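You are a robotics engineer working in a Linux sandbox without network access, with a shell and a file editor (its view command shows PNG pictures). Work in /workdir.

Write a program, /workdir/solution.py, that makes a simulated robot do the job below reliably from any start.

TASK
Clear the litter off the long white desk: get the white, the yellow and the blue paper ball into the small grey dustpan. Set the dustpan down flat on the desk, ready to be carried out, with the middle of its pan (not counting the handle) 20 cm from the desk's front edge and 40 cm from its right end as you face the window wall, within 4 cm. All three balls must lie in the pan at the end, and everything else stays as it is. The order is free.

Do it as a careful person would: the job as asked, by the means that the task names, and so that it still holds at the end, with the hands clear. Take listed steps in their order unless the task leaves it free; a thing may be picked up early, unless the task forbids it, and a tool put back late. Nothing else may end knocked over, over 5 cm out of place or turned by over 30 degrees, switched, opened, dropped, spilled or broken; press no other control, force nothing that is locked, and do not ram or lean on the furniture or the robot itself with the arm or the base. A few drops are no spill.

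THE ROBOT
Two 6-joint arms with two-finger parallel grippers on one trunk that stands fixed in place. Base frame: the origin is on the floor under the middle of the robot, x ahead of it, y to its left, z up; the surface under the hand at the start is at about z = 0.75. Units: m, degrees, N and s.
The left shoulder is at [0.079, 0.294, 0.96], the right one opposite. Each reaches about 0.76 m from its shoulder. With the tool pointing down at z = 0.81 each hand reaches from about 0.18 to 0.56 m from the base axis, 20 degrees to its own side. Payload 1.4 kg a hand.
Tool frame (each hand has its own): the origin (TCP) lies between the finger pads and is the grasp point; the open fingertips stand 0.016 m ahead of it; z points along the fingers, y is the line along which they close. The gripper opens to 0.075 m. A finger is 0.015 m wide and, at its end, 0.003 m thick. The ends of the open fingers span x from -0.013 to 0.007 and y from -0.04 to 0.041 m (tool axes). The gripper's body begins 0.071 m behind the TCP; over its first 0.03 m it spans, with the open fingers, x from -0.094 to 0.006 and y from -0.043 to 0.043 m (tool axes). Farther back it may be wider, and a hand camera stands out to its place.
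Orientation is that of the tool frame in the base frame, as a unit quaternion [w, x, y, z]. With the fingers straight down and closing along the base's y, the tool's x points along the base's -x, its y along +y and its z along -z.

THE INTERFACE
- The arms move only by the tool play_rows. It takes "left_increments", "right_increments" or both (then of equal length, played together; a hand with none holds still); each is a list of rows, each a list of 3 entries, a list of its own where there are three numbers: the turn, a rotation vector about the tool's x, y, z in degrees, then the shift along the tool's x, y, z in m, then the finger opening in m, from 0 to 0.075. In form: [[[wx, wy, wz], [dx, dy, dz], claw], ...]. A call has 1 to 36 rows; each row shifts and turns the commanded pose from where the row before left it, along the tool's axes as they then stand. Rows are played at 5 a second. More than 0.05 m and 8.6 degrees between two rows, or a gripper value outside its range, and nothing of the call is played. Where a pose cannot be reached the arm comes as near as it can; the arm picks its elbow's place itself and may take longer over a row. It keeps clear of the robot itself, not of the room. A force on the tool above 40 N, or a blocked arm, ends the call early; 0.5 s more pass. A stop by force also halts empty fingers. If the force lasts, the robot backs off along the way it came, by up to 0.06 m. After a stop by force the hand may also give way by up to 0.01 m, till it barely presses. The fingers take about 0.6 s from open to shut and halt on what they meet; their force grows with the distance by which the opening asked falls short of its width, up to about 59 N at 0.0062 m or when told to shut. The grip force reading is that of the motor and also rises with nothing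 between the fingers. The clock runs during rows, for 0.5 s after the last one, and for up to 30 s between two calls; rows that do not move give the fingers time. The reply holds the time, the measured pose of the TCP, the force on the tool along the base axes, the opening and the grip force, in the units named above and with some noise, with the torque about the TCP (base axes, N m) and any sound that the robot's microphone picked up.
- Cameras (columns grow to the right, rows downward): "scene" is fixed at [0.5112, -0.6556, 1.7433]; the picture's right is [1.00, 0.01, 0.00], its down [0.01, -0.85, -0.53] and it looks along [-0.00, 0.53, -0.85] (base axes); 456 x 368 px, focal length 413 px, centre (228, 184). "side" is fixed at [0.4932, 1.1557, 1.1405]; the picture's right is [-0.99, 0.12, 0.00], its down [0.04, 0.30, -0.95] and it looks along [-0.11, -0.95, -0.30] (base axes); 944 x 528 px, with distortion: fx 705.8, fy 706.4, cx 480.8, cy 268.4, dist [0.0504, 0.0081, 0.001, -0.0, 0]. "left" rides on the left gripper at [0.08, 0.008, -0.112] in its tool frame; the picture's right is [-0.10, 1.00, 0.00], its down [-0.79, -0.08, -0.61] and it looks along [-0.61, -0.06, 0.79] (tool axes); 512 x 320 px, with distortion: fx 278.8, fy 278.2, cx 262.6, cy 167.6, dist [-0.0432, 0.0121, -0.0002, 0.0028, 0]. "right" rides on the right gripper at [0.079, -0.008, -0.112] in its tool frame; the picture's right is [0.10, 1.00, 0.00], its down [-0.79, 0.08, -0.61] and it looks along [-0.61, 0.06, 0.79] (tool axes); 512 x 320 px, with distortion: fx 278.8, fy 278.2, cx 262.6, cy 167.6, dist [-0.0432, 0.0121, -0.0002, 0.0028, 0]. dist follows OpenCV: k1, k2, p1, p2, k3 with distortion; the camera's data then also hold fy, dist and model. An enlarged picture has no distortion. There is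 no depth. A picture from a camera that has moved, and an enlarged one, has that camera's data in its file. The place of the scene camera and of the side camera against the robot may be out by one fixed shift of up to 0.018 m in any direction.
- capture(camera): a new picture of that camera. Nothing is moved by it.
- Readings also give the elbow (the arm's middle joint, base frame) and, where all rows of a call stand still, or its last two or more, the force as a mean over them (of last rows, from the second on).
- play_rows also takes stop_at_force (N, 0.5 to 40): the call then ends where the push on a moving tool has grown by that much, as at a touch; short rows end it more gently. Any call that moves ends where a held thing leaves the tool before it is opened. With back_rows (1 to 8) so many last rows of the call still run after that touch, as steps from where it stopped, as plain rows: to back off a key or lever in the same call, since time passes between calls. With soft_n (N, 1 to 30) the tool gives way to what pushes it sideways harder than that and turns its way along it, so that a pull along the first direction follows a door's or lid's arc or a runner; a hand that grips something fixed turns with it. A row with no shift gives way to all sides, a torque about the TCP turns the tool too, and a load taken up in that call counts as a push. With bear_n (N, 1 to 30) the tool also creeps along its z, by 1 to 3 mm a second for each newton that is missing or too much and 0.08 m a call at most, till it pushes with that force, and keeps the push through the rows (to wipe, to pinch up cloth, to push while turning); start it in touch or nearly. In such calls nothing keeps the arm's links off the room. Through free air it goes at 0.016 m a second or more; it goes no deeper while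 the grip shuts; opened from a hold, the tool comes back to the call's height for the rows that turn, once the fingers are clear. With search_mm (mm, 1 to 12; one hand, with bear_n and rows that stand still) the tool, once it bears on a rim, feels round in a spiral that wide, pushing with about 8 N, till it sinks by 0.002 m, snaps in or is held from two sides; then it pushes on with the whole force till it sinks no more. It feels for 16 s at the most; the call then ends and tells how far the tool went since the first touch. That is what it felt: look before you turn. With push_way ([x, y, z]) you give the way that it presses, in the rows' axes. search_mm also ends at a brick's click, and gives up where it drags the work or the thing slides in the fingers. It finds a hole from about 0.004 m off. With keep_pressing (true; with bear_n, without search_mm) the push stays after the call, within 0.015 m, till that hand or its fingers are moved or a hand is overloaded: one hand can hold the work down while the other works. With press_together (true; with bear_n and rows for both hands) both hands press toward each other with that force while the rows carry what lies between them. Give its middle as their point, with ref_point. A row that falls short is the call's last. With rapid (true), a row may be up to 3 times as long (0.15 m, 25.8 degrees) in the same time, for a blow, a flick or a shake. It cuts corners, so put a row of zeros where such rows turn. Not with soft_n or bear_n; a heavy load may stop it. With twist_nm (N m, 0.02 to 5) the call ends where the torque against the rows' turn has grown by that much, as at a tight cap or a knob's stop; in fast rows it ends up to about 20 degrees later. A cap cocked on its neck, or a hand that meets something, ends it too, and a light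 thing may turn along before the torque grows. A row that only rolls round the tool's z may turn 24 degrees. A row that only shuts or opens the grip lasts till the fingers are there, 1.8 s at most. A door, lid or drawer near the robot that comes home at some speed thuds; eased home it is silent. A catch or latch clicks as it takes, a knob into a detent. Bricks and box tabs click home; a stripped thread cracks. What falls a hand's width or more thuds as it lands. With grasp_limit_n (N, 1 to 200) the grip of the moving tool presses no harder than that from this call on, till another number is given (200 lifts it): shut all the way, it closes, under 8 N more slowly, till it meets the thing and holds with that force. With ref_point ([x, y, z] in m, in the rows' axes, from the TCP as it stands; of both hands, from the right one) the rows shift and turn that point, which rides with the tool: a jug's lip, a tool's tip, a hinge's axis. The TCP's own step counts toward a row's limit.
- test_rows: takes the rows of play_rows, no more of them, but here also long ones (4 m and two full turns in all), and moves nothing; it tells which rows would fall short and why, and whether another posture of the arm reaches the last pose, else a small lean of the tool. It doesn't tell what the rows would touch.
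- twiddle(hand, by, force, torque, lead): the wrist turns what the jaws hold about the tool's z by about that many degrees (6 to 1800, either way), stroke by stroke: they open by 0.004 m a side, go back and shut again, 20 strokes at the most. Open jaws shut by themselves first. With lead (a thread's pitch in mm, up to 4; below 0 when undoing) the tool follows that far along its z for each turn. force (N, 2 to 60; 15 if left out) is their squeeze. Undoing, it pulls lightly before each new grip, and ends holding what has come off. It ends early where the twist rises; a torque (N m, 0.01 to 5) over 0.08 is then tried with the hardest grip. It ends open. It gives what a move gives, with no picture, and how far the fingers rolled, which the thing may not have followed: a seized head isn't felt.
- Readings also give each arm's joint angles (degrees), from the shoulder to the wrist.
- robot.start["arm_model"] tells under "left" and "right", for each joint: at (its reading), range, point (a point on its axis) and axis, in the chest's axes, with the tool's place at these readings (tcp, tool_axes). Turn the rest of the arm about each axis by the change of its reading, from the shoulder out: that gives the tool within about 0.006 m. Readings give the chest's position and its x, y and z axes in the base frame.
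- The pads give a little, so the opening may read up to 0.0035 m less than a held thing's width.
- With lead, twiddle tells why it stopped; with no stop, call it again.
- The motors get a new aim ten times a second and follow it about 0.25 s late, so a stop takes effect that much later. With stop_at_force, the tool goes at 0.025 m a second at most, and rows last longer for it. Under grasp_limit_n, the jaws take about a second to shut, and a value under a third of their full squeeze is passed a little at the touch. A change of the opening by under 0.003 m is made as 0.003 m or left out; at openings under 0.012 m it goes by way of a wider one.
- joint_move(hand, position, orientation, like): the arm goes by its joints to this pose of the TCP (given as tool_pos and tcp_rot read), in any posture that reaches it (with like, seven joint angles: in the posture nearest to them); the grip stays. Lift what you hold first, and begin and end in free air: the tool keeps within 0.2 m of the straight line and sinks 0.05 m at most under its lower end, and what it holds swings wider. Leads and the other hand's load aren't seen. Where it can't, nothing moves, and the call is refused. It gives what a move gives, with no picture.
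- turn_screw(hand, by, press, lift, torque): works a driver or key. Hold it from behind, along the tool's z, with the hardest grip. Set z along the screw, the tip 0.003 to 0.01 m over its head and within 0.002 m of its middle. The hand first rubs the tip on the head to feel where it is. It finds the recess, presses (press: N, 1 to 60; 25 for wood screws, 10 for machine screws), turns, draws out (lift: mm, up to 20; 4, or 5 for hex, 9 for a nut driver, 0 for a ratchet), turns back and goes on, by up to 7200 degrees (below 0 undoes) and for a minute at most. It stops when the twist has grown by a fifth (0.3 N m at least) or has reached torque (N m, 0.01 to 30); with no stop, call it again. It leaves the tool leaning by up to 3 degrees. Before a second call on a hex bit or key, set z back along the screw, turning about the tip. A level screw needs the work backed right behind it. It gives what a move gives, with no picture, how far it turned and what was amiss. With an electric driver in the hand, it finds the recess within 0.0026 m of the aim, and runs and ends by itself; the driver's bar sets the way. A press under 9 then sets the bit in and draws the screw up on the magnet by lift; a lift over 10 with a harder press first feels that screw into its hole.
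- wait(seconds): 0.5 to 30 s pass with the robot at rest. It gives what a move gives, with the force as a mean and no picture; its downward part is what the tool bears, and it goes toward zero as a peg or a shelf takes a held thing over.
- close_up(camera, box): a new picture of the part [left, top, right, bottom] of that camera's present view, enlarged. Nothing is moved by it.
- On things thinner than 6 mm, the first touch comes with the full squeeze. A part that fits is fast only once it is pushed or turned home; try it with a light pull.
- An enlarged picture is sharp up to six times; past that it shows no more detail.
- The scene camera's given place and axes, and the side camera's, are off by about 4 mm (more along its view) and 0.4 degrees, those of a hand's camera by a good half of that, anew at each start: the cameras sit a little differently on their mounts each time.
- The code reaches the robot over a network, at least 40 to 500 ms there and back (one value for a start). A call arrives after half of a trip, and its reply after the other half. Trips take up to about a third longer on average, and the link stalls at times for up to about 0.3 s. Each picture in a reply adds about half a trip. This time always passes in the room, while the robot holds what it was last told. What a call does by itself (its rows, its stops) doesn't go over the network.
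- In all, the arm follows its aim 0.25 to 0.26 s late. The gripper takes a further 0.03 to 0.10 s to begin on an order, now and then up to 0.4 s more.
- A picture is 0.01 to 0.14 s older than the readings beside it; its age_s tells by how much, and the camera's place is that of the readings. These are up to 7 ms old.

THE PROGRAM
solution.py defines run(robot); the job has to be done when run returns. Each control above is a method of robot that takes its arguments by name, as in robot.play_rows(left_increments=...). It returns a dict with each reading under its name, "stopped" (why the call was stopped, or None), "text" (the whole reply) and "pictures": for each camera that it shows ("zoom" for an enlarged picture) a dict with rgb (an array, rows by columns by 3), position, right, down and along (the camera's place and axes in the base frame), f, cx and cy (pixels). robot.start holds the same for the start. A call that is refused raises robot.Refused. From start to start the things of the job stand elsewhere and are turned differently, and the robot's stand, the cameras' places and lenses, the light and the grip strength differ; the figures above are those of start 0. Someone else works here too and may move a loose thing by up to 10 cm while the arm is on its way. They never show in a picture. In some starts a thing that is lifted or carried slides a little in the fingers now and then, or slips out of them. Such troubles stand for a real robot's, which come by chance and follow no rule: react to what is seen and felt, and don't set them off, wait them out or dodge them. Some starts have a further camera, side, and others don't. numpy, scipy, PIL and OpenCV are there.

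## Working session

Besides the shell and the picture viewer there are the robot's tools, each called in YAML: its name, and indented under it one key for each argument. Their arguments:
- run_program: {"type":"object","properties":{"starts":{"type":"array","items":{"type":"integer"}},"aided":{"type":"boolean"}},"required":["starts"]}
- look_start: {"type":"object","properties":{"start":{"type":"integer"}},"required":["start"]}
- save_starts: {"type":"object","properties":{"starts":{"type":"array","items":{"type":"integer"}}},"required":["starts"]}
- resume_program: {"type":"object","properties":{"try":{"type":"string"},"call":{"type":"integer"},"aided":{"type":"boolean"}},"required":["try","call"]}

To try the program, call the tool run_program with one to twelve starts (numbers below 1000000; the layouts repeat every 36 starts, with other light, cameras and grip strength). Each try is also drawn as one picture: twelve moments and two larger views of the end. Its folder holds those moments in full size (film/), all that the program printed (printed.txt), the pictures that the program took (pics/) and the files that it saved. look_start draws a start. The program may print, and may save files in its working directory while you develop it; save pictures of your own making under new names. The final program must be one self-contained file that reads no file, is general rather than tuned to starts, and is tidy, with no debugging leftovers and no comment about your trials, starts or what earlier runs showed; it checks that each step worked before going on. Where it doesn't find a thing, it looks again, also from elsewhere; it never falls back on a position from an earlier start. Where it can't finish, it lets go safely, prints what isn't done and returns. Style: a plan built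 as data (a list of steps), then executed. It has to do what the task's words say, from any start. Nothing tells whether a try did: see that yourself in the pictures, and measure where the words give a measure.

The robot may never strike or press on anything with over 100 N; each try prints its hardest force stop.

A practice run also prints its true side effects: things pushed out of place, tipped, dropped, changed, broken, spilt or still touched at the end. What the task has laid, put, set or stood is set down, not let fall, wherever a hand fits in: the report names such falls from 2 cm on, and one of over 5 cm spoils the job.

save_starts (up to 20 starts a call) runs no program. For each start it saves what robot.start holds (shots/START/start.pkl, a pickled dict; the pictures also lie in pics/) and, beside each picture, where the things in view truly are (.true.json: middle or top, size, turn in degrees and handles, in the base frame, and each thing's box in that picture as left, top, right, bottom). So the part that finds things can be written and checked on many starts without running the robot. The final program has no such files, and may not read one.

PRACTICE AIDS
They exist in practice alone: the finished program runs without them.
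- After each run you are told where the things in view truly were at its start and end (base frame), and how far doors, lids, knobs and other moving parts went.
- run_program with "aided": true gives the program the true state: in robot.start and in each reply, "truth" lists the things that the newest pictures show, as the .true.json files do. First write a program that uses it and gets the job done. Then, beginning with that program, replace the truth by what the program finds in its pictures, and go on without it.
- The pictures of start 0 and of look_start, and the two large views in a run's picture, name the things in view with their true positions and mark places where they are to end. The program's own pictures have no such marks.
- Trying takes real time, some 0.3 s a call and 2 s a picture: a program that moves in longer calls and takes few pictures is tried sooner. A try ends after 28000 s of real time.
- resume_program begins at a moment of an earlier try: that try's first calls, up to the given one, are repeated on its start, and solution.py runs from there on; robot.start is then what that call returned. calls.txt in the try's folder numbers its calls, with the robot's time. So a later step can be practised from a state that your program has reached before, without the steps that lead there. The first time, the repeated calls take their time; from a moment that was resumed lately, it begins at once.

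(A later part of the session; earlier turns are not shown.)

View /tmp/a.png

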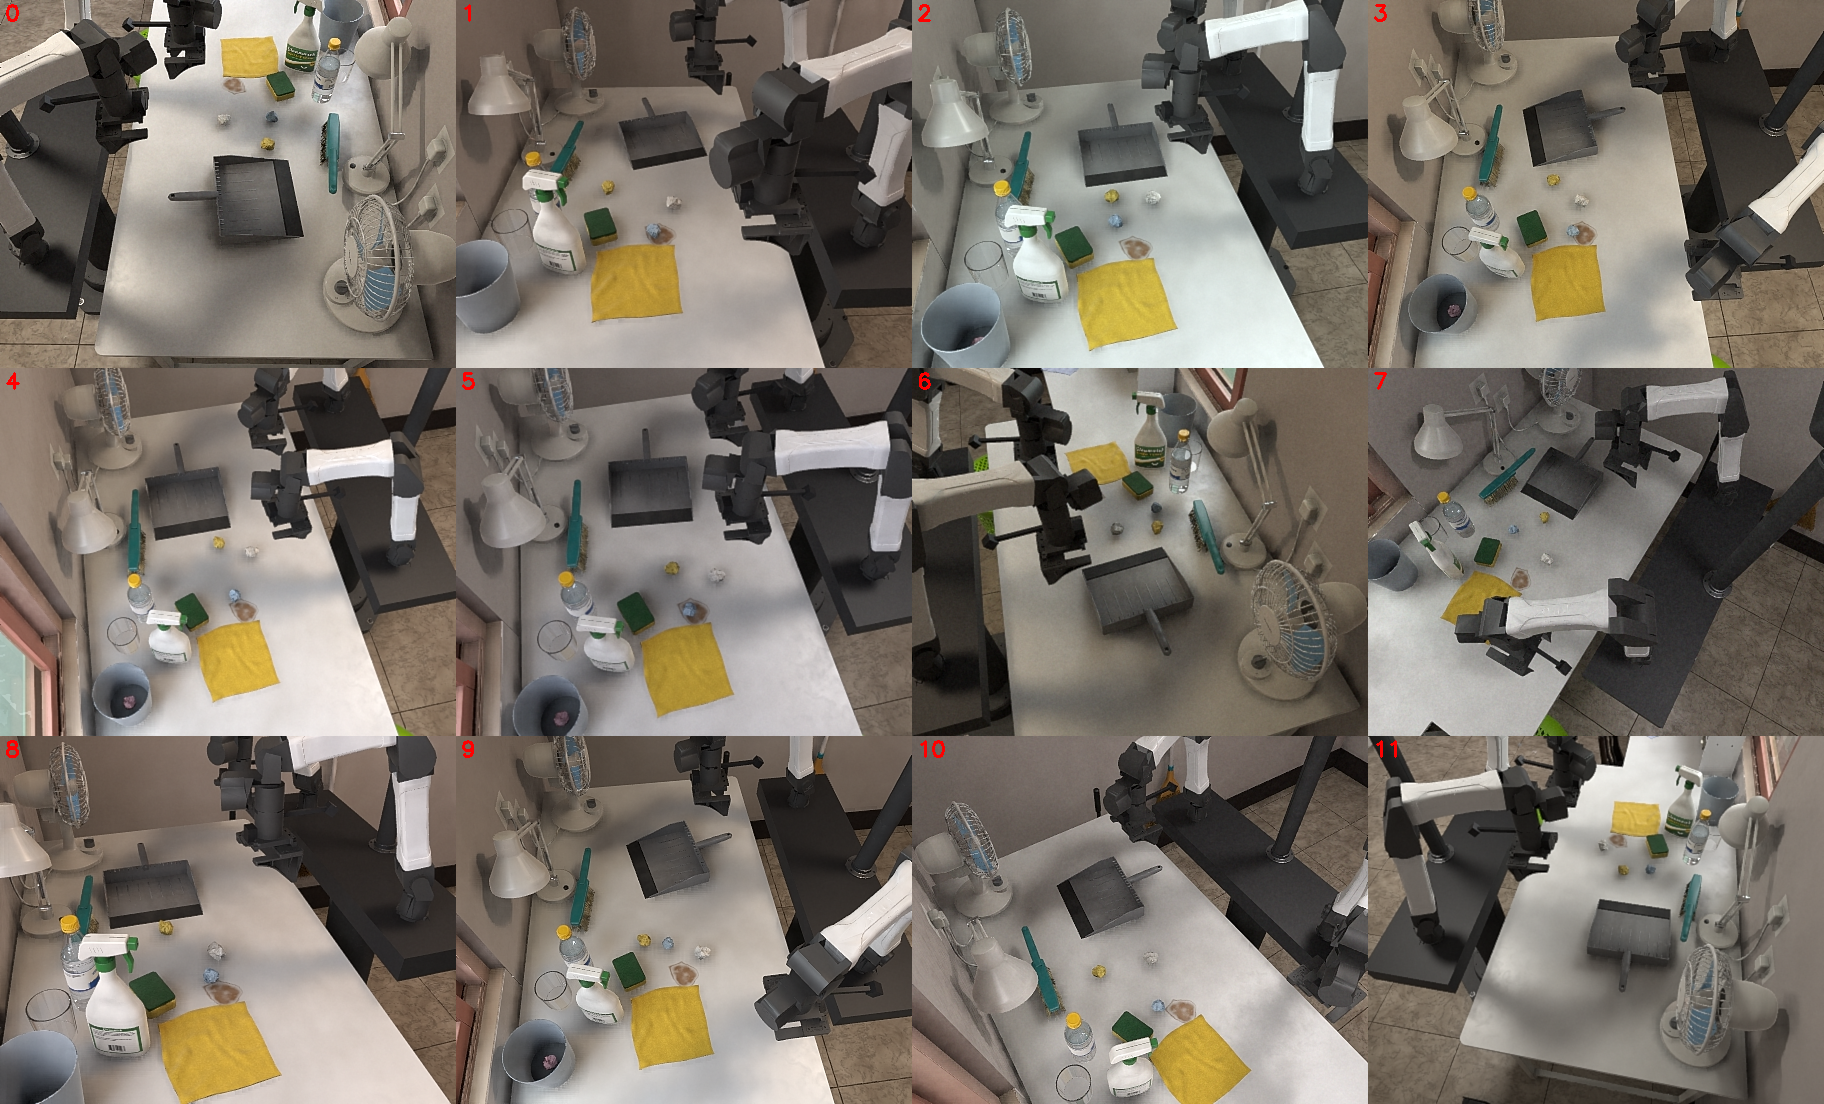

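View /tmp/b.png

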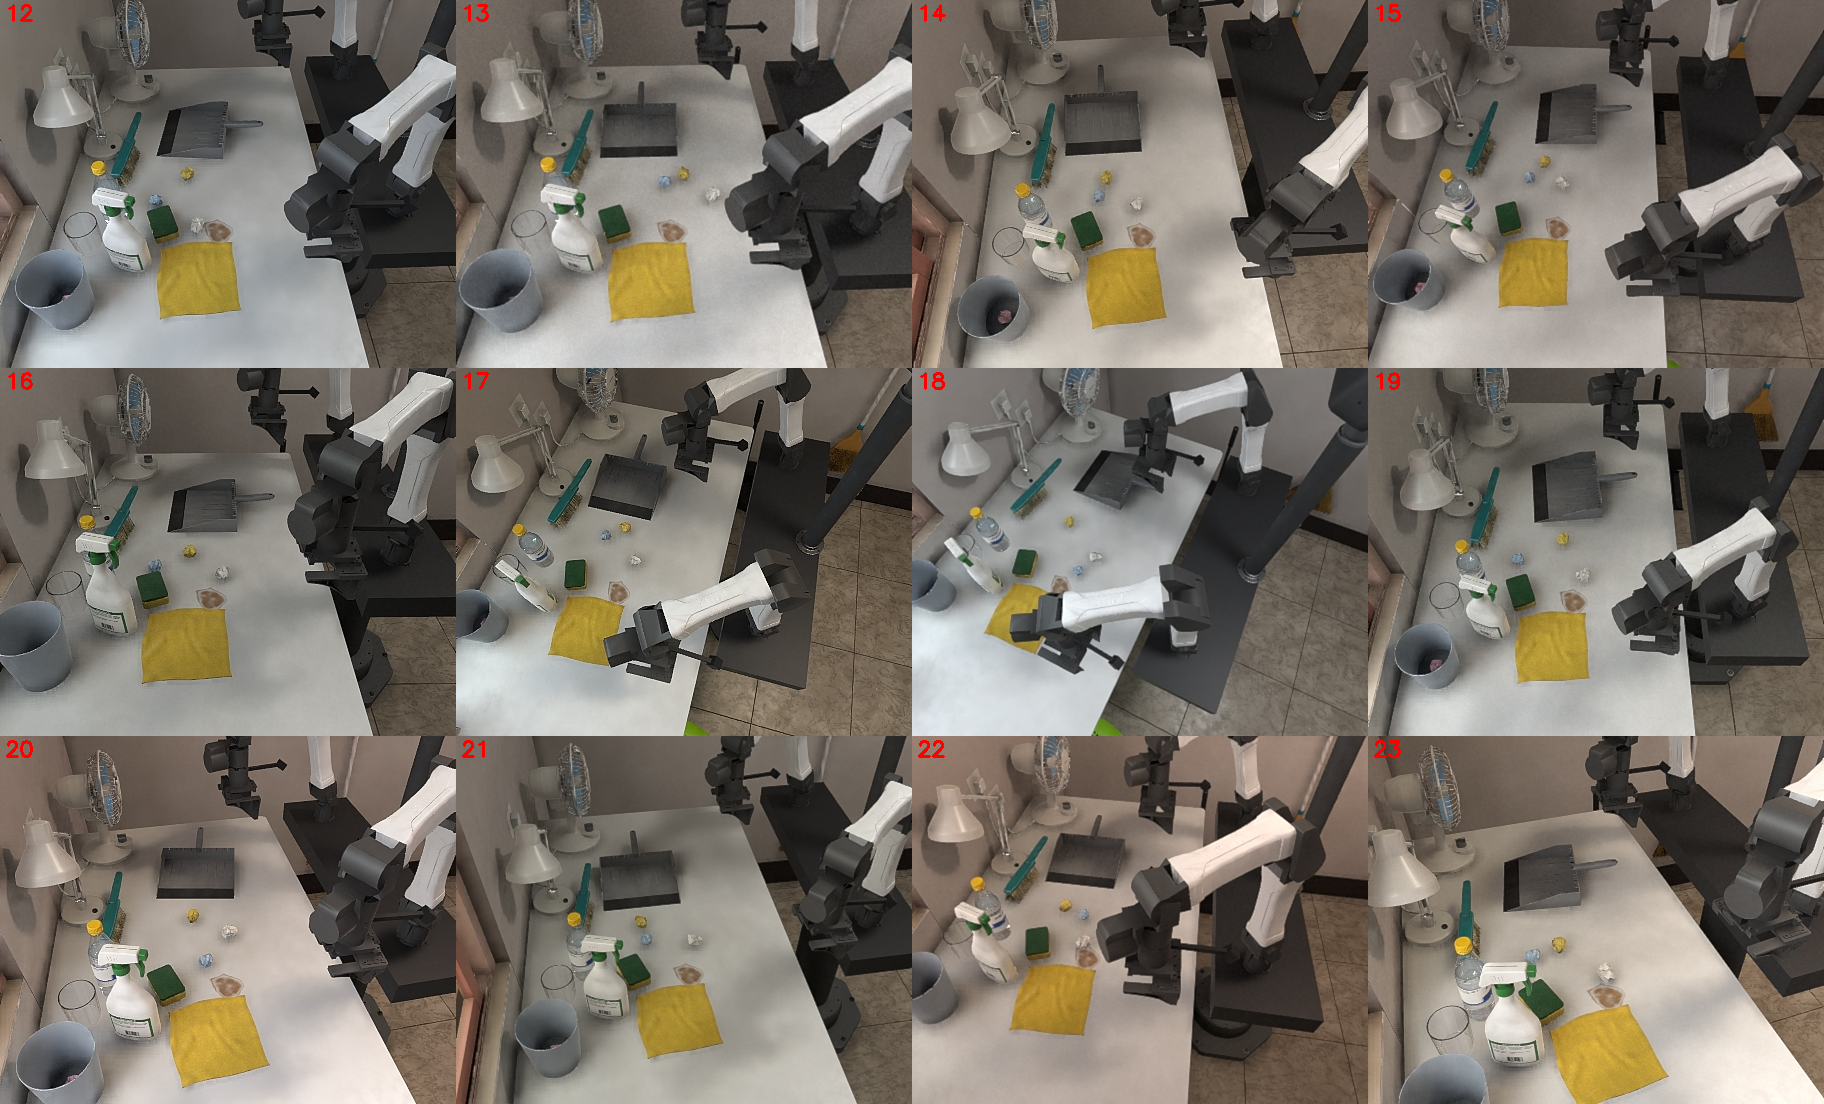

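View /tmp/c.png

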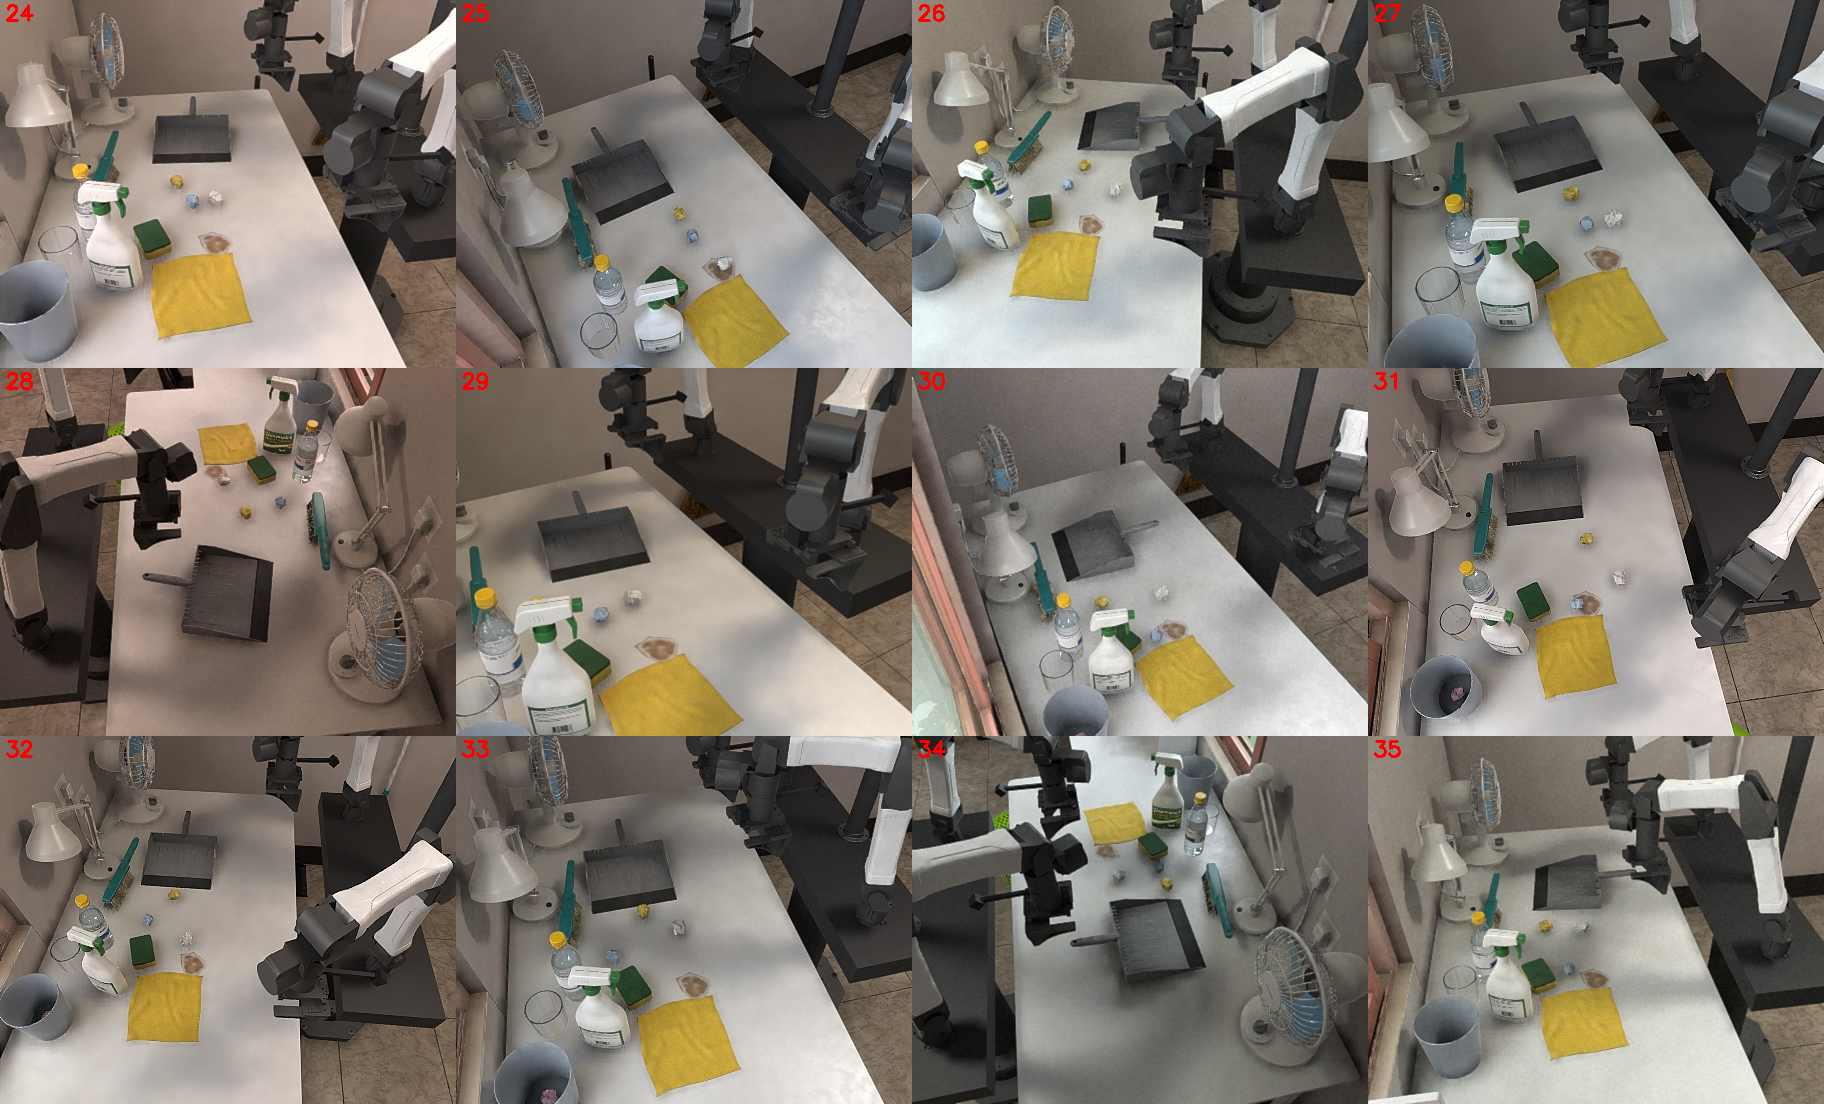

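```bash
cd /workdir; cat > solution.py <<'E'
import numpy as np, time
def run(robot):
    r=robot.close_up(camera="scene",box=[160,140,320,260]); print(r['text']); print({k:(v.shape if k=='rgb' else v) for k,v in r['pictures']['zoom'].items()}); print(r.keys())
    r=robot.close_up(camera="side",box=[280,190,490,330]);print({k:(v.shape if k=='rgb' else v) for k,v in r['pictures']['zoom'].items()})
    r=robot.close_up(camera="side",box=[380,0,620,200]);print({k:(v.shape if k=='rgb' else v) for k,v in r['pictures']['zoom'].items()})
    r=robot.close_up(camera="scene",box=[180,60,330,180]);print({k:(v.shape if k=='rgb' else v) for k,v in r['pictures']['zoom'].items()})
    r=robot.close_up(camera="right",box=[140,90,340,250]);print({k:(v.shape if k=='rgb' else v) for k,v in r['pictures']['zoom'].items()})
    r=robot.play_rows(left_increments=[[[0,0,0],[0,0,-0.01],0.075]]*3); print(r['text']); print(r.keys(), r['pictures'].keys() if 'pictures' in r else None)
    r=robot.test_rows(left_increments=[[[0,0,0],[-0.3,0,0.2],0.075]]); print(r)
    r=robot.capture(camera="left"); print(r['text'], r.keys())
    print(r.get('truth'))
E
```

```text
(no output)
```

run_program:
  starts: [0]
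  aided: true

```text
start 0: the program ran to its end; ended at 3 s after 8 calls; force stops 0; side effects: none; picture: runs/003_start0/film.png
truly, at the start (base frame, m): white paper ball middle [0.48, 0.173, 0.766], turned 51.0 degrees; dustpan top [0.549, -0.102, 0.755], turned 6.0 degrees; yellow paper ball middle [0.611, 0.077, 0.766], turned -23.0 degrees; blue paper ball middle [0.628, 0.182, 0.766], turned 180.0 degrees; small dustpan middle [0.511, -0.106, 0.782], turned 6.0 degrees; long desk top top [0.57, 0.08, 0.75], turned -90.0 degrees; sponge middle [0.66, 0.31, 0.766]; yellow dust cloth middle [0.565, 0.465, 0.751], its own corners [[0.461, 0.554, 0.751], [0.474, 0.367, 0.751], [0.66, 0.385, 0.758], [0.649, 0.569, 0.751]], 96% lying open; spray cleaner trigger middle [0.696, 0.427, 0.975], turned to -0.0 degrees (shut 0.0, open 20.0)
truly, at the end (base frame, m): white paper ball middle [0.48, 0.173, 0.766], turned 51.0 degrees; dustpan top [0.549, -0.102, 0.755], turned 6.0 degrees; yellow paper ball middle [0.611, 0.077, 0.766], turned -23.0 degrees; blue paper ball middle [0.628, 0.182, 0.766], turned 180.0 degrees; small dustpan middle [0.511, -0.106, 0.782], turned 6.0 degrees; long desk top top [0.57, 0.08, 0.75], turned -90.0 degrees; sponge middle [0.66, 0.31, 0.766]; spray cleaner trigger middle [0.696, 0.427, 0.975], turned to -0.0 degrees (shut 0.0, open 20.0); yellow dust cloth middle [0.565, 0.465, 0.751], its own corners [[0.461, 0.554, 0.751], [0.474, 0.367, 0.751], [0.66, 0.385, 0.758], [0.649, 0.569, 0.751]], 96% lying open
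truly, parts that move: spray cleaner trigger turns from 0 (shut) to 20 (open) degrees: -0 at the start, -0 to -0 on the way, -0 at the end
size': [0.343, 0.245, 0.064], 'yaw': 6.0, 'tilt': 0, 'foot_top_z': [0.75, 0.814], 'handles': [[0.393, -0.118, 0.799]]}, {'name': 'long desk top', 'top': [0.57, 0.08, 0.75], 'size': [1.04, 0.66], 'yaw': -90.0}, {'name': 'sponge', 'centre': [0.66, 0.31, 0.766], 'corners': [[0.704, 0.278, 0.753], [0.673, 0.362, 0.753], [0.617, 0.342, 0.767], [0.647, 0.258, 0.779]], 'top_z': 0.782}, {'name': 'spray cleaner trigger', 'centre': [0.696, 0.427, 0.975], 'handles': [[0.689, 0.43, 0.97]], 'moves': 'turns', 'axis': [-0.34, -0.94, 0.0], 'pivot': [0.7, 0.426, 0.998], 'now': -0.0, 'shut_open': [0.0, 20.0]}, {'name': 'yellow dust cloth', 'centre': [0.565, 0.465, 0.751], 'corners': [[0.66, 0.385, 0.758], [0.649, 0.569, 0.751], [0.461, 0.554, 0.751], [0.474, 0.367, 0.751]], 'top_z': 0.758, 'own_corners': [[0.461, 0.554, 0.751], [0.474, 0.367, 0.751], [0.66, 0.385, 0.758], [0.649, 0.569, 0.751]], 'lies_open': 0.96}], 'pictures': {}}
taken dict_keys(['stopped', 'text', 'taken', 'truth', 'pictures'])
[{'name': 'white paper ball', 'centre': [0.48, 0.173, 0.766], 'size': [0.044, 0.037, 0.032], 'yaw': 51.0, 'tilt': 3, 'foot_top_z': [0.749, 0.783]}, {'name': 'dustpan', 'top': [0.549, -0.102, 0.755], 'size': [0.143, 0.202], 'yaw': 6.0}, {'name': 'yellow paper ball', 'centre': [0.611, 0.077, 0.766], 'size': [0.041, 0.035, 0.032], 'yaw': -23.0, 'tilt': 0, 'foot_top_z': [0.75, 0.782]}, {'name': 'blue paper ball', 'centre': [0.628, 0.182, 0.766], 'size': [0.038, 0.033, 0.032], 'yaw': 180.0, 'tilt': 2, 'foot_top_z': [0.749, 0.783]}, {'name': 'small dustpan', 'centre': [0.511, -0.106, 0.782], 'size': [0.343, 0.245, 0.064], 'yaw': 6.0, 'tilt': 0, 'foot_top_z': [0.75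, 0.814], 'handles': [[0.393, -0.118, 0.799]]}, {'name': 'long desk top', 'top': [0.57, 0.08, 0.75], 'size': [1.04, 0.66], 'yaw': -90.0}, {'name': 'sponge', 'centre': [0.66, 0.31, 0.766], 'corners': [[0.704, 0.278, 0.753], [0.673, 0.362, 0.753], [0.617, 0.342, 0.767], [0.647, 0.258, 0.779]], 'top_z': 0.782}, {'name': 'spray cleaner trigger', 'centre': [0.696, 0.427, 0.975], 'handles': [[0.689, 0.43, 0.97]], 'moves': 'turns', 'axis': [-0.34, -0.94, 0.0], 'pivot': [0.7, 0.426, 0.998], 'now': -0.0, 'shut_open': [0.0, 20.0]}, {'name': 'yellow dust cloth', 'centre': [0.565, 0.465, 0.751], 'corners': [[0.66, 0.385, 0.758], [0.649, 0.569, 0.751], [0.461, 0.554, 0.751], [0.474, 0.367, 0.751]], 'top_z': 0.758, 'own_corners': [[0.461, 0.554, 0.751], [0.474, 0.367, 0.751], [0.66, 0.385, 0.758], [0.649, 0.569, 0.751]], 'lies_open': 0.96}]
```

```bash
cd /workdir; ls -R runs/003_start0; cut -c1-900 runs/003_start0/printed.txt | head -60; cat runs/003_start0/calls.txt | cut -c1-200
```

```text
runs/003_start0:
calls.txt
film
film.png
pics
printed.txt
solution.py

runs/003_start0/film:
00_0s.png
01_0s.png
02_0s.png
03_0s.png
04_0s.png
05_0s.png
06_3s.png
07_3s.png
08_3s.png
09_3s.png
10_3s.png
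11_3s.png

runs/003_start0/pics:
000_left.json
000_left.png
000_right.json
000_right.png
000_scene.json
000_scene.png
000_side.json
000_side.png
001_zoom.json
001_zoom.png
002_zoom.json
002_zoom.png
003_zoom.json
003_zoom.png
004_zoom.json
004_zoom.png
005_zoom.json
005_zoom.png
008_left.json
008_left.png
2.85 times; it has an f, cx and cy of its own
{'position': array([ 0.5112, -0.6556,  1.7433]), 'right': array([1.    , 0.0084, 0.    ]), 'down': array([ 0.0071, -0.8492, -0.528 ]), 'along': array([-0.0044,  0.528 , -0.8492]), 'f': 1178.1, 'cx': 193.8, 'cy': 138.4, 'age_s': 0.095, 'rgb': (368, 456, 3)}
dict_keys(['stopped', 'text', '2.85 times; it has an f, cx and cy of its own', 'truth', 'pictures'])
{'position': array([0.4932, 1.1557, 1.1405]), 'right': array([-0.9927,  0.1205,  0.    ]), 'down': array([ 0.0364,  0.2995, -0.9534]), 'along': array([-0.1149, -0.9465, -0.3017]), 'f': 2641.0, 'cx': 828.8, 'cy': 292.8, 'age_s': 0.066, 'rgb': (523, 944, 3)}
{'position': array([0.4932, 1.1557, 1.1405]), 'right': array([-0.9927,  0.1205,  0.    ]), 'down': array([ 0.0364,  0.2995, -0.9534]), 'along': array([-0.1149, -0.9465, -0.3017]), 'f': 1862.0, 'cx': 421.5, 'cy': 703.0, 'age_s': 0.086, 'rgb': (523, 944, 3)}
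{'position': array([ 0.5112, -0.6556,  1.7433]), 'right': array([1.    , 0.0084, 0.    ]), 'down': array([ 0.0071, -0.8492, -0.528 ]), 'along': array([-0.0044,  0.528 , -0.8492]), 'f': 1256.6, 'cx': 145.9, 'cy': 378.6, 'age_s': 0.11, 'rgb': (368, 456, 3)}
{'position': array([ 0.1727, -0.1112,  1.1388]), 'right': array([-0.099 ,  0.9951, -0.0057]), 'down': array([0.7938, 0.0825, 0.6025]), 'along': array([ 0.6001,  0.0551, -0.798 ]), 'f': 548.6, 'cx': 302.1, 'cy': 155.1, 'age_s': 0.027, 'rgb': (320, 512, 3)}
clock: 2.3
left_tool_pos: [0.3458, 0.1867, 0.9986]
left_tcp_rot: [-0.001, 0.001, 1.0, -0.003]
left_contact_force: [-3.4, 1.1, -1.8]
left_wrist_torque: [0.0, -0.04, -0.03]
left_grip_width: 0.0749
left_finger_force: 0.1
left_joint angles: [18.8, 17.2, 0.0, 80.5, 82.3, 89.6, 18.7]
left_elbow: [0.153, 0.268, 1.212]
right_tool_pos: [0.2507, -0.1042, 1.0263]
right_tcp_rot: [-0.005, 0.0, 1.0, -0.003]
right_contact_force: [1.4, 0.5, -0.3]
right_wrist_torque: [0.01, -0.02, 0.0]
right_grip_width: 0.0749
right_finger_force: 0.0
right_joint angles: [39.7, 8.8, 0.0, 84.7, 87.2, 89.8, 39.7]
right_elbow: [0.106, -0.2609, 1.2209]
left joints allow a turn about the tool's z of: [140.0, -100.0]
chest position: [-0.0, -0.0001, 0.96]
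chest axes: [[1.0, 0.0, 0.0], [0.0, 1.0, 0.0], [0.0, 0.0, 1.0]]
dict_keys(['stopped', 'text', 'clock', 'left_tool_pos', 'left_tcp_rot', 'left_contact_force', 'left_wrist_torque', 'left_grip_width', 'left_finger_force', 'left_joint angles', 'left_elbow', 'right_tool_pos', 'right_tcp_rot', 'right_contact_force', 'right_wrist_torque', 'right_grip_width', 'right_finger_force', 'right_joint angles', 'right_elbow', "left joints allow a turn about the tool's z of", 'chest position', 'chest axes', 'truth', 'pictures']) dict_keys([])
{'stopped': None, 'text': 'left hand would fall short: row 1 (row 1: joint 4 at its end (1 is at the shoulder); short by 0.17 m and 0.0 degrees; no clear posture reaches the last pose from here)', 'left hand would fall short': 'row 1 (row 1: joint 4 at its end (1 is at the shoulder); short by 0.17 m and 0.0 degrees; no clear posture reaches the last pose from here)', 'truth': [{'name': 'white paper ball', 'centre': [0.48, 0.173, 0.766], 'size': [0.044, 0.037, 0.032], 'yaw': 51.0, 'tilt': 3, 'foot_top_z': [0.749, 0.783]}, {'name': 'dustpan', 'top': [0.549, -0.102, 0.755], 'size': [0.143, 0.202], 'yaw': 6.0}, {'name': 'yellow paper ball', 'centre': [0.611, 0.077, 0.766], 'size': [0.041, 0.035, 0.032], 'yaw': -23.0, 'tilt': 0, 'foot_top_z': [0.75, 0.782]}, {'name': 'blue paper ball', 'centre': [0.628, 0.182, 0.766], 'size': [0.038, 0.033, 0.032], 'yaw': 180.0, 'tilt': 2, 'foot_top_z': [0.74
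taken dict_keys(['stopped', 'text', 'taken', 'truth', 'pictures'])
[{'name': 'white paper ball', 'centre': [0.48, 0.173, 0.766], 'size': [0.044, 0.037, 0.032], 'yaw': 51.0, 'tilt': 3, 'foot_top_z': [0.749, 0.783]}, {'name': 'dustpan', 'top': [0.549, -0.102, 0.755], 'size': [0.143, 0.202], 'yaw': 6.0}, {'name': 'yellow paper ball', 'centre': [0.611, 0.077, 0.766], 'size': [0.041, 0.035, 0.032], 'yaw': -23.0, 'tilt': 0, 'foot_top_z': [0.75, 0.782]}, {'name': 'blue paper ball', 'centre': [0.628, 0.182, 0.766], 'size': [0.038, 0.033, 0.032], 'yaw': 180.0, 'tilt': 2, 'foot_top_z': [0.749, 0.783]}, {'name': 'small dustpan', 'centre': [0.511, -0.106, 0.782], 'size': [0.343, 0.245, 0.064], 'yaw': 6.0, 'tilt': 0, 'foot_top_z': [0.75, 0.814], 'handles': [[0.393, -0.118, 0.799]]}, {'name': 'long desk top', 'top': [0.57, 0.08, 0.75], 'size': [1.04, 0.66], 'yaw': -90.0}, {'name': 'sponge', 'centre': [0.66, 0.31, 0.766], 'corners': [[0.704, 0.278, 0.753], [0.673, 0.3
1 0.1 s close_up
2 0.3 s close_up
3 0.6 s close_up
4 0.8 s close_up
5 1.0 s close_up
6 2.3 s play_rows
7 2.5 s test_rows
8 2.7 s capture
```

View /workdir/runs/003_start0/pics/001_zoom.png

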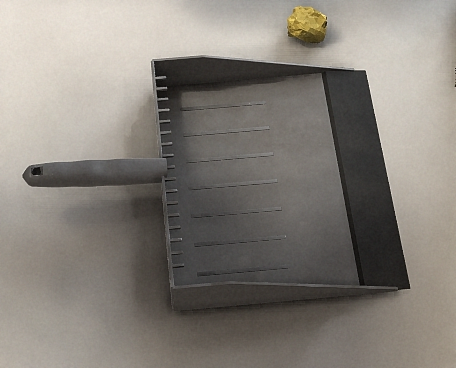

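View /workdir/runs/003_start0/pics/002_zoom.png

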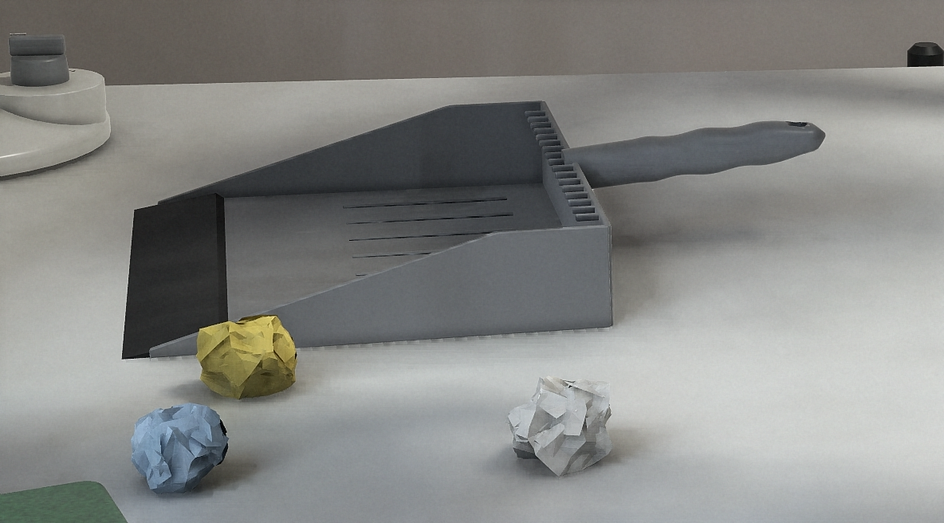

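View /workdir/runs/003_start0/pics/003_zoom.png

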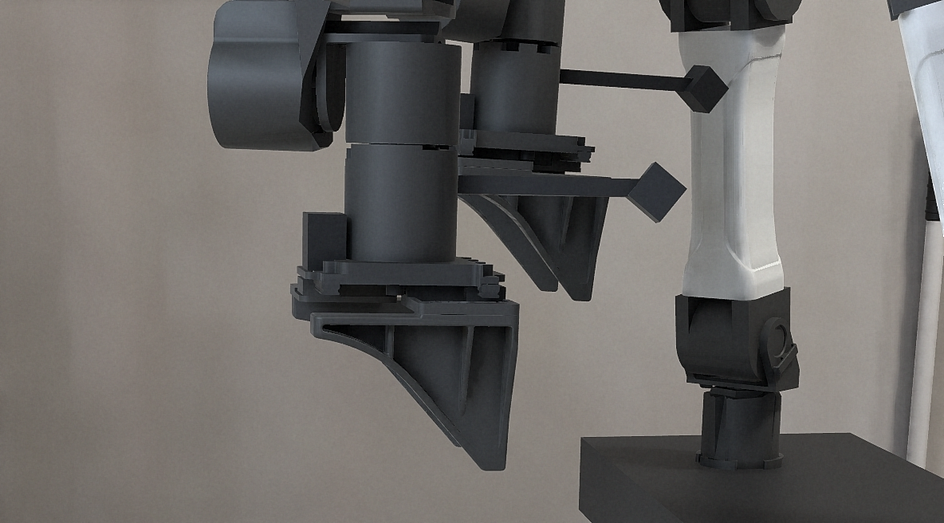

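View /workdir/runs/003_start0/pics/004_zoom.png

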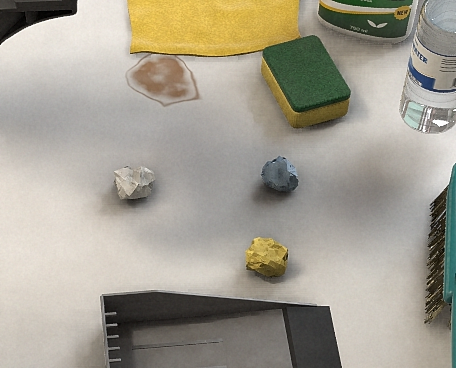

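View /workdir/runs/003_start0/pics/005_zoom.png

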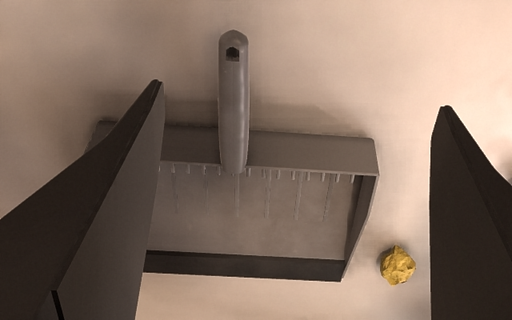

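```bash
cd /workdir; cat > dev.py <<'E'
import json,pickle,glob,os,sys
import numpy as np, cv2
np.set_printoptions(precision=4,suppress=True,linewidth=170)
def load(s):
    st=pickle.load(open(f'shots/{s}/start.pkl','rb'))
    T={}
    for cam in st['pictures']:
        T[cam]={t['name']:t for t in json.load(open(f'shots/{s}/pics/000_{cam}.true.json'))['things']}
    return st,T
def loadpic(path):
    p=json.load(open(path.replace('.png','.json')))
    p={k:(np.array(v) if isinstance(v,list) else v) for k,v in p.items()}
    p['rgb']=cv2.imread(path)[...,::-1].copy()
    return p
def project(p,X):
    X=np.atleast_2d(np.asarray(X,float))-p['position']
    R=np.array([p['right'],p['down'],p['along']])
    c=X@R.T
    x,y=c[:,0]/c[:,2],c[:,1]/c[:,2]
    if 'dist' in p:
        k1,k2,p1,p2,k3=p['dist']; r2=x*x+y*y; g=1+k1*r2+k2*r2**2+k3*r2**3
        x,y=x*g+2*p1*x*y+p2*(r2+2*x*x), y*g+p1*(r2+2*y*y)+2*p2*x*y
    return np.c_[p['f']*x+p['cx'],p.get('fy',p['f'])*y+p['cy']]
def rays(p,uv):
    uv=np.atleast_2d(np.asarray(uv,float))
    K=np.array([[p['f'],0,p['cx']],[0,p.get('fy',p['f']),p['cy']],[0,0,1.]])
    n=cv2.undistortPoints(uv[:,None,:],K,np.array(p.get('dist',np.zeros(5)),float))[:,0]
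    d=n[:,:1]*p['right']+n[:,1:]*p['down']+p['along']
    return d/np.linalg.norm(d,axis=1,keepdims=True)
def onplane(p,uv,z):
    d=rays(p,uv); return p['position']+d*((z-p['position'][2])/d[:,2:])
E
cat > t1.py <<'E'
from dev import *
for cam in ('scene','side','left','right'):
  E=[]
  for s in range(40):
    st,T=load(s); p=st['pictures'][cam]; e=[]
    H,W=p['rgb'].shape[:2]
    for n,t in T[cam].items():
        if 'ball' in n and 'box' in t:
            b=t['box']
            if b[0]<=0 or b[1]<=0 or b[2]>=W-1 or b[3]>=H-1: continue
            e.append(onplane(p,[(b[0]+b[2])/2,(b[1]+b[3])/2],0.766)[0]-t['centre'])
    if e: E.append(np.median(e,0)[:2])
  E=np.array(E)*1000; print(cam,len(E),E.mean(0),E.std(0)); print(E.round().astype(int).T)
E
python3 t1.py
```

```text
scene 40 [ 0.1155 -5.3213] [7.6532 8.422 ]
[[ 12  16  -2   1   0  -2 -12  10   6  -8  -4   4  -2   0  -2   3  -5   7   6  18 -12  -4  12  -7   1   1  -5  -5  16  -9 -10   0   1  -8  -5   4  -1   6  -5 -12]
 [ 14  -8  -5  -2  -3 -16 -10  -6  -5 -14  -8   0 -18 -20  -5  -3 -17   3  -1  -7  -4 -17 -12 -10 -16   9  -5 -14  17 -12   4 -12   0  -4  -4  -9   0   0   5   6]]
side 40 [  4.1865 -18.4753] [ 8.0081 15.0676]
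[[  2  12   2  -1   6  -8  14  -2   7  -6   3  -3  30   7  -1  -2  -7   6  12  -7  -7  19   4   3  17  14   1   4  14  10  -2   7  -4   2   3   2   5   8   5   1]
 [-30  11 -38 -13 -11 -14 -30 -19   3 -33 -26 -13  20 -10 -32 -18 -49 -36 -24 -22 -43 -31 -42 -25 -40  -7 -17  -9 -23 -17  -5   0  -9 -10 -10 -10 -29   4 -23  -8]]
left 38 [-11.6659   0.3529] [20.8299 21.5032]
[[-19  -6  -4   2 -12  32  -7   9   8 -21  28 -34  -8 -36 -26 -24 -19  19  17 -36 -53 -26  -7 -24  11  17 -30 -53   0 -33 -25 -45   4 -18  -1  -4 -13  -4]
 [-13   7 -13   0   1 -19 -33 -18  16  -7 -16  25  34 -20  -5   2 -11 -23  42  49   9 -24  -2  20  24   4  23  44  23  -8  -4 -38 -23   9 -13 -20  12 -19]]
right 40 [ 0.0229 -1.2897] [18.5241 19.3589]
[[-18  24   6  30 -22  -1 -19  34 -13  -5  -5  -7  19  -5  25 -23 -21   5 -10 -24  26  25  15  -8  -8   5  -8  11  -3  13 -45 -11 -11 -11 -31  27   2  13   4  25]
 [-51   9  18  -5   2 -10   1  18 -15   3  -9  -1   0 -10  60 -13 -30  -2 -20 -22   9   2   5  26   4  15  12  -4  18  20 -22   8 -17 -32 -14  11 -35   9  14  -5]]
```

```bash
cd /workdir; cat > t2.py <<'E'
from dev import *
def top(p,x0,x1,y0,y1,res,z):
    xs=np.arange(x1,x0,-res); ys=np.arange(y1,y0,-res)
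    X,Y=np.meshgrid(xs,ys,indexing='ij')
    uv=project(p,np.c_[X.ravel(),Y.ravel(),np.full(X.size,z)]).reshape(*X.shape,2).astype(np.float32)
    return cv2.remap(p['rgb'],uv[...,0]-.5,uv[...,1]-.5,cv2.INTER_CUBIC)
ims=[]
for s in (0,3,10,28,31,32):
    st,T=load(s); d=T['scene']['long desk top']['top']; ox,oy=d[0]-0.57,d[1]-0.08
    im=top(st['pictures']['scene'],0.1+ox,1.05+ox,-0.6+oy,0.7+oy,0.002,0.75)
    f=lambda x,y:(int((0.7-y)/0.002),int((1.05-x)/0.002))
    for x in np.arange(0.2,1.01,0.1): cv2.line(im,f(x,0.7),f(x,-0.6),(255,0,0) if abs(x-0.2)<1e-3 else (0,160,255),1)
    for y in np.arange(-0.5,0.7,0.1): cv2.line(im,f(0.1,y),f(1.05,y),(255,0,0) if abs(y+0.5)<1e-3 or abs(y)<1e-3 else (0,160,255),1)
    ims.append(im[:475,:650])
cv2.imwrite('/tmp/a.png',np.vstack([np.hstack(ims[:3]),np.hstack(ims[3:])])[...,::-1])
E
python3 t2.py
```

```text
(no output)
```

View /tmp/a.png

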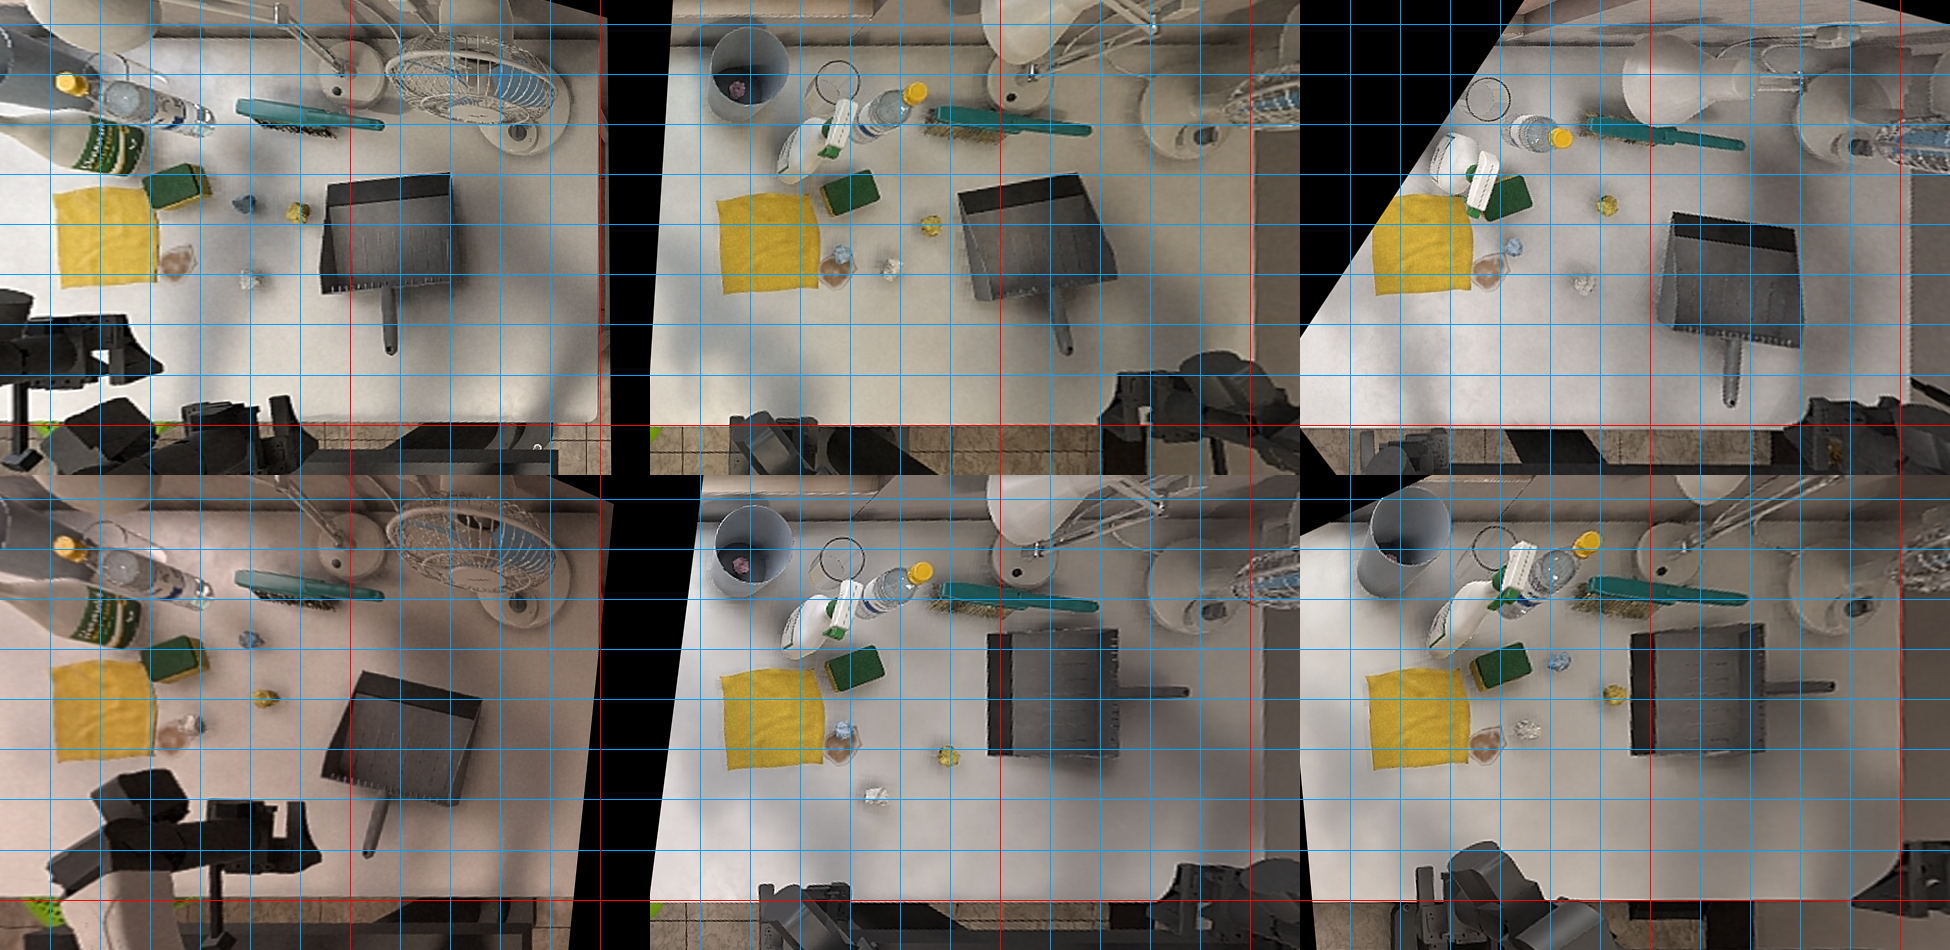

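```bash
cd /workdir; cat > t3.py <<'E'
from dev import *
from scipy.optimize import least_squares
A=loadpic('runs/003_start0/pics/001_zoom.png');B=loadpic('runs/003_start0/pics/002_zoom.png')
names=['uL','wL','uB','wB','hB','uK','wK','hK','uT','hT','uR','hR','uF','wF','hF','uI']
x0=[.13,.12,-.09,.11,.055,-.05,.11,.055,-.21,.056,.09,.008,.12,.12,.003,.085]
def pts(q):
    d=dict(zip(names,q)); g=lambda *k:[d[i] if isinstance(i,str) else i for i in k]
    m=lambda v:[v[0],-v[1],v[2]]
    L=g('uL','wL',0.001);Bt=g('uB','wB','hB');Bb=g('uB','wB',0.);K=g('uK','wK','hK');T=g('uT',0,'hT');F=g('uF','wF','hF')
    a=[(L,(367,70)),(m(L),(410,289)),(Bt,(151,60)),(m(Bt),(171,288)),(m(Bb),(173,310)),(K,(206,56)),(m(K),(231,283)),(T,(23,175)),(F,(354,69)),(m(F),(398,287)),(m(g('uR',0.108,'hR')),(365,285)),(m(g('uI',0.107,0.003)),(359,285))]
    b=[(L,(122,358)),(m(L),(134,209)),(Bt,(611,225)),(Bb,(612,326)),(m(Bt),(543,101)),(K,(497,232)),(m(K),(452,105)),(T,(825,134)),(F,(150,351)),(m(F),(159,203)),(m(g('uR',0.108,'hR')),(216,193)),(m(g('uI',0.107,0.003)),(225,197))]
    return a,b
yaw=np.radians(6.);R=np.array([[np.cos(yaw),-np.sin(yaw),0],[np.sin(yaw),np.cos(yaw),0],[0,0,1]]);o=np.array([.549,-.102,.75])
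def res(x):
    a,b=pts(x[:16]);r=[]
    for p,l,s,balls in((A,a,x[16:19],[([.611,.077,.766],(307,24))]),(B,b,x[19:22],[([.611,.077,.766],(247,357)),([.628,.182,.766],(180,448)),([.48,.173,.766],(560,425))])):
        for P,uv in l: r+=list(project(p,o+R@np.array(P)+s)[0]-uv)
        for P,uv in balls: r+=list(project(p,np.array(P)+s)[0]-uv)
    return np.r_[r,x[16:]*50]
s=least_squares(res,x0+[0]*6);print(dict(zip(names,s.x[:16].round(4))),s.x[16:],np.abs(s.fun).max())
# hand in side zoom
C=loadpic('runs/003_start0/pics/003_zoom.png')
tcp=np.array([0.3468,0.1863,0.9702])
for n,uv,y in [('tipL',(483,470),.04),('tipR',(505,470),.04),('fing top R',(518,303),.04),('fing top L',(311,315),.04),('cube bottom',(656,221),0.02),('cube right',(687,190),0.02),('cube top',(656,162),0.02),('cube left',(627,192),0.02),('body L',(291,285),.0),('motor5 low L',(208,140),0.0),('motor5 low R',(330,150),0.0)]:
    d=rays(C,uv)[0]; P=C['position']+d*(tcp[1]+y-C['position'][1])/d[1]; print(n,(P-tcp)*[-1,1,-1])
E
python3 t3.py
```

```text
{'uL': np.float64(0.1322), 'wL': np.float64(0.1196), 'uB': np.float64(-0.0812), 'wB': np.float64(0.1192), 'hB': np.float64(0.0474), 'uK': np.float64(-0.0314), 'wK': np.float64(0.1194), 'hK': np.float64(0.0476), 'uT': np.float64(-0.2057), 'hT': np.float64(0.0524), 'uR': np.float64(0.0902), 'hR': np.float64(0.0102), 'uF': np.float64(0.1199), 'wF': np.float64(0.1194), 'hF': np.float64(0.004), 'uI': np.float64(0.0859)} [ 0.009  -0.0078  0.0307 -0.002   0.0177  0.0188] 11.269243163665976
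tipL [-0.002   0.04    0.0027]
tipR [0.0093 0.04   0.0029]
fing top R [ 0.0147  0.04   -0.0807]
fing top L [-0.0882  0.04   -0.0761]
cube bottom [ 0.0882  0.02   -0.1186]
cube right [ 0.1036  0.02   -0.1337]
cube top [ 0.0871  0.02   -0.1473]
cube left [ 0.0728  0.02   -0.1329]
body L [-0.0957  0.     -0.0872]
motor5 low L [-0.1353  0.     -0.1579]
motor5 low R [-0.0748  0.     -0.153 ]
```

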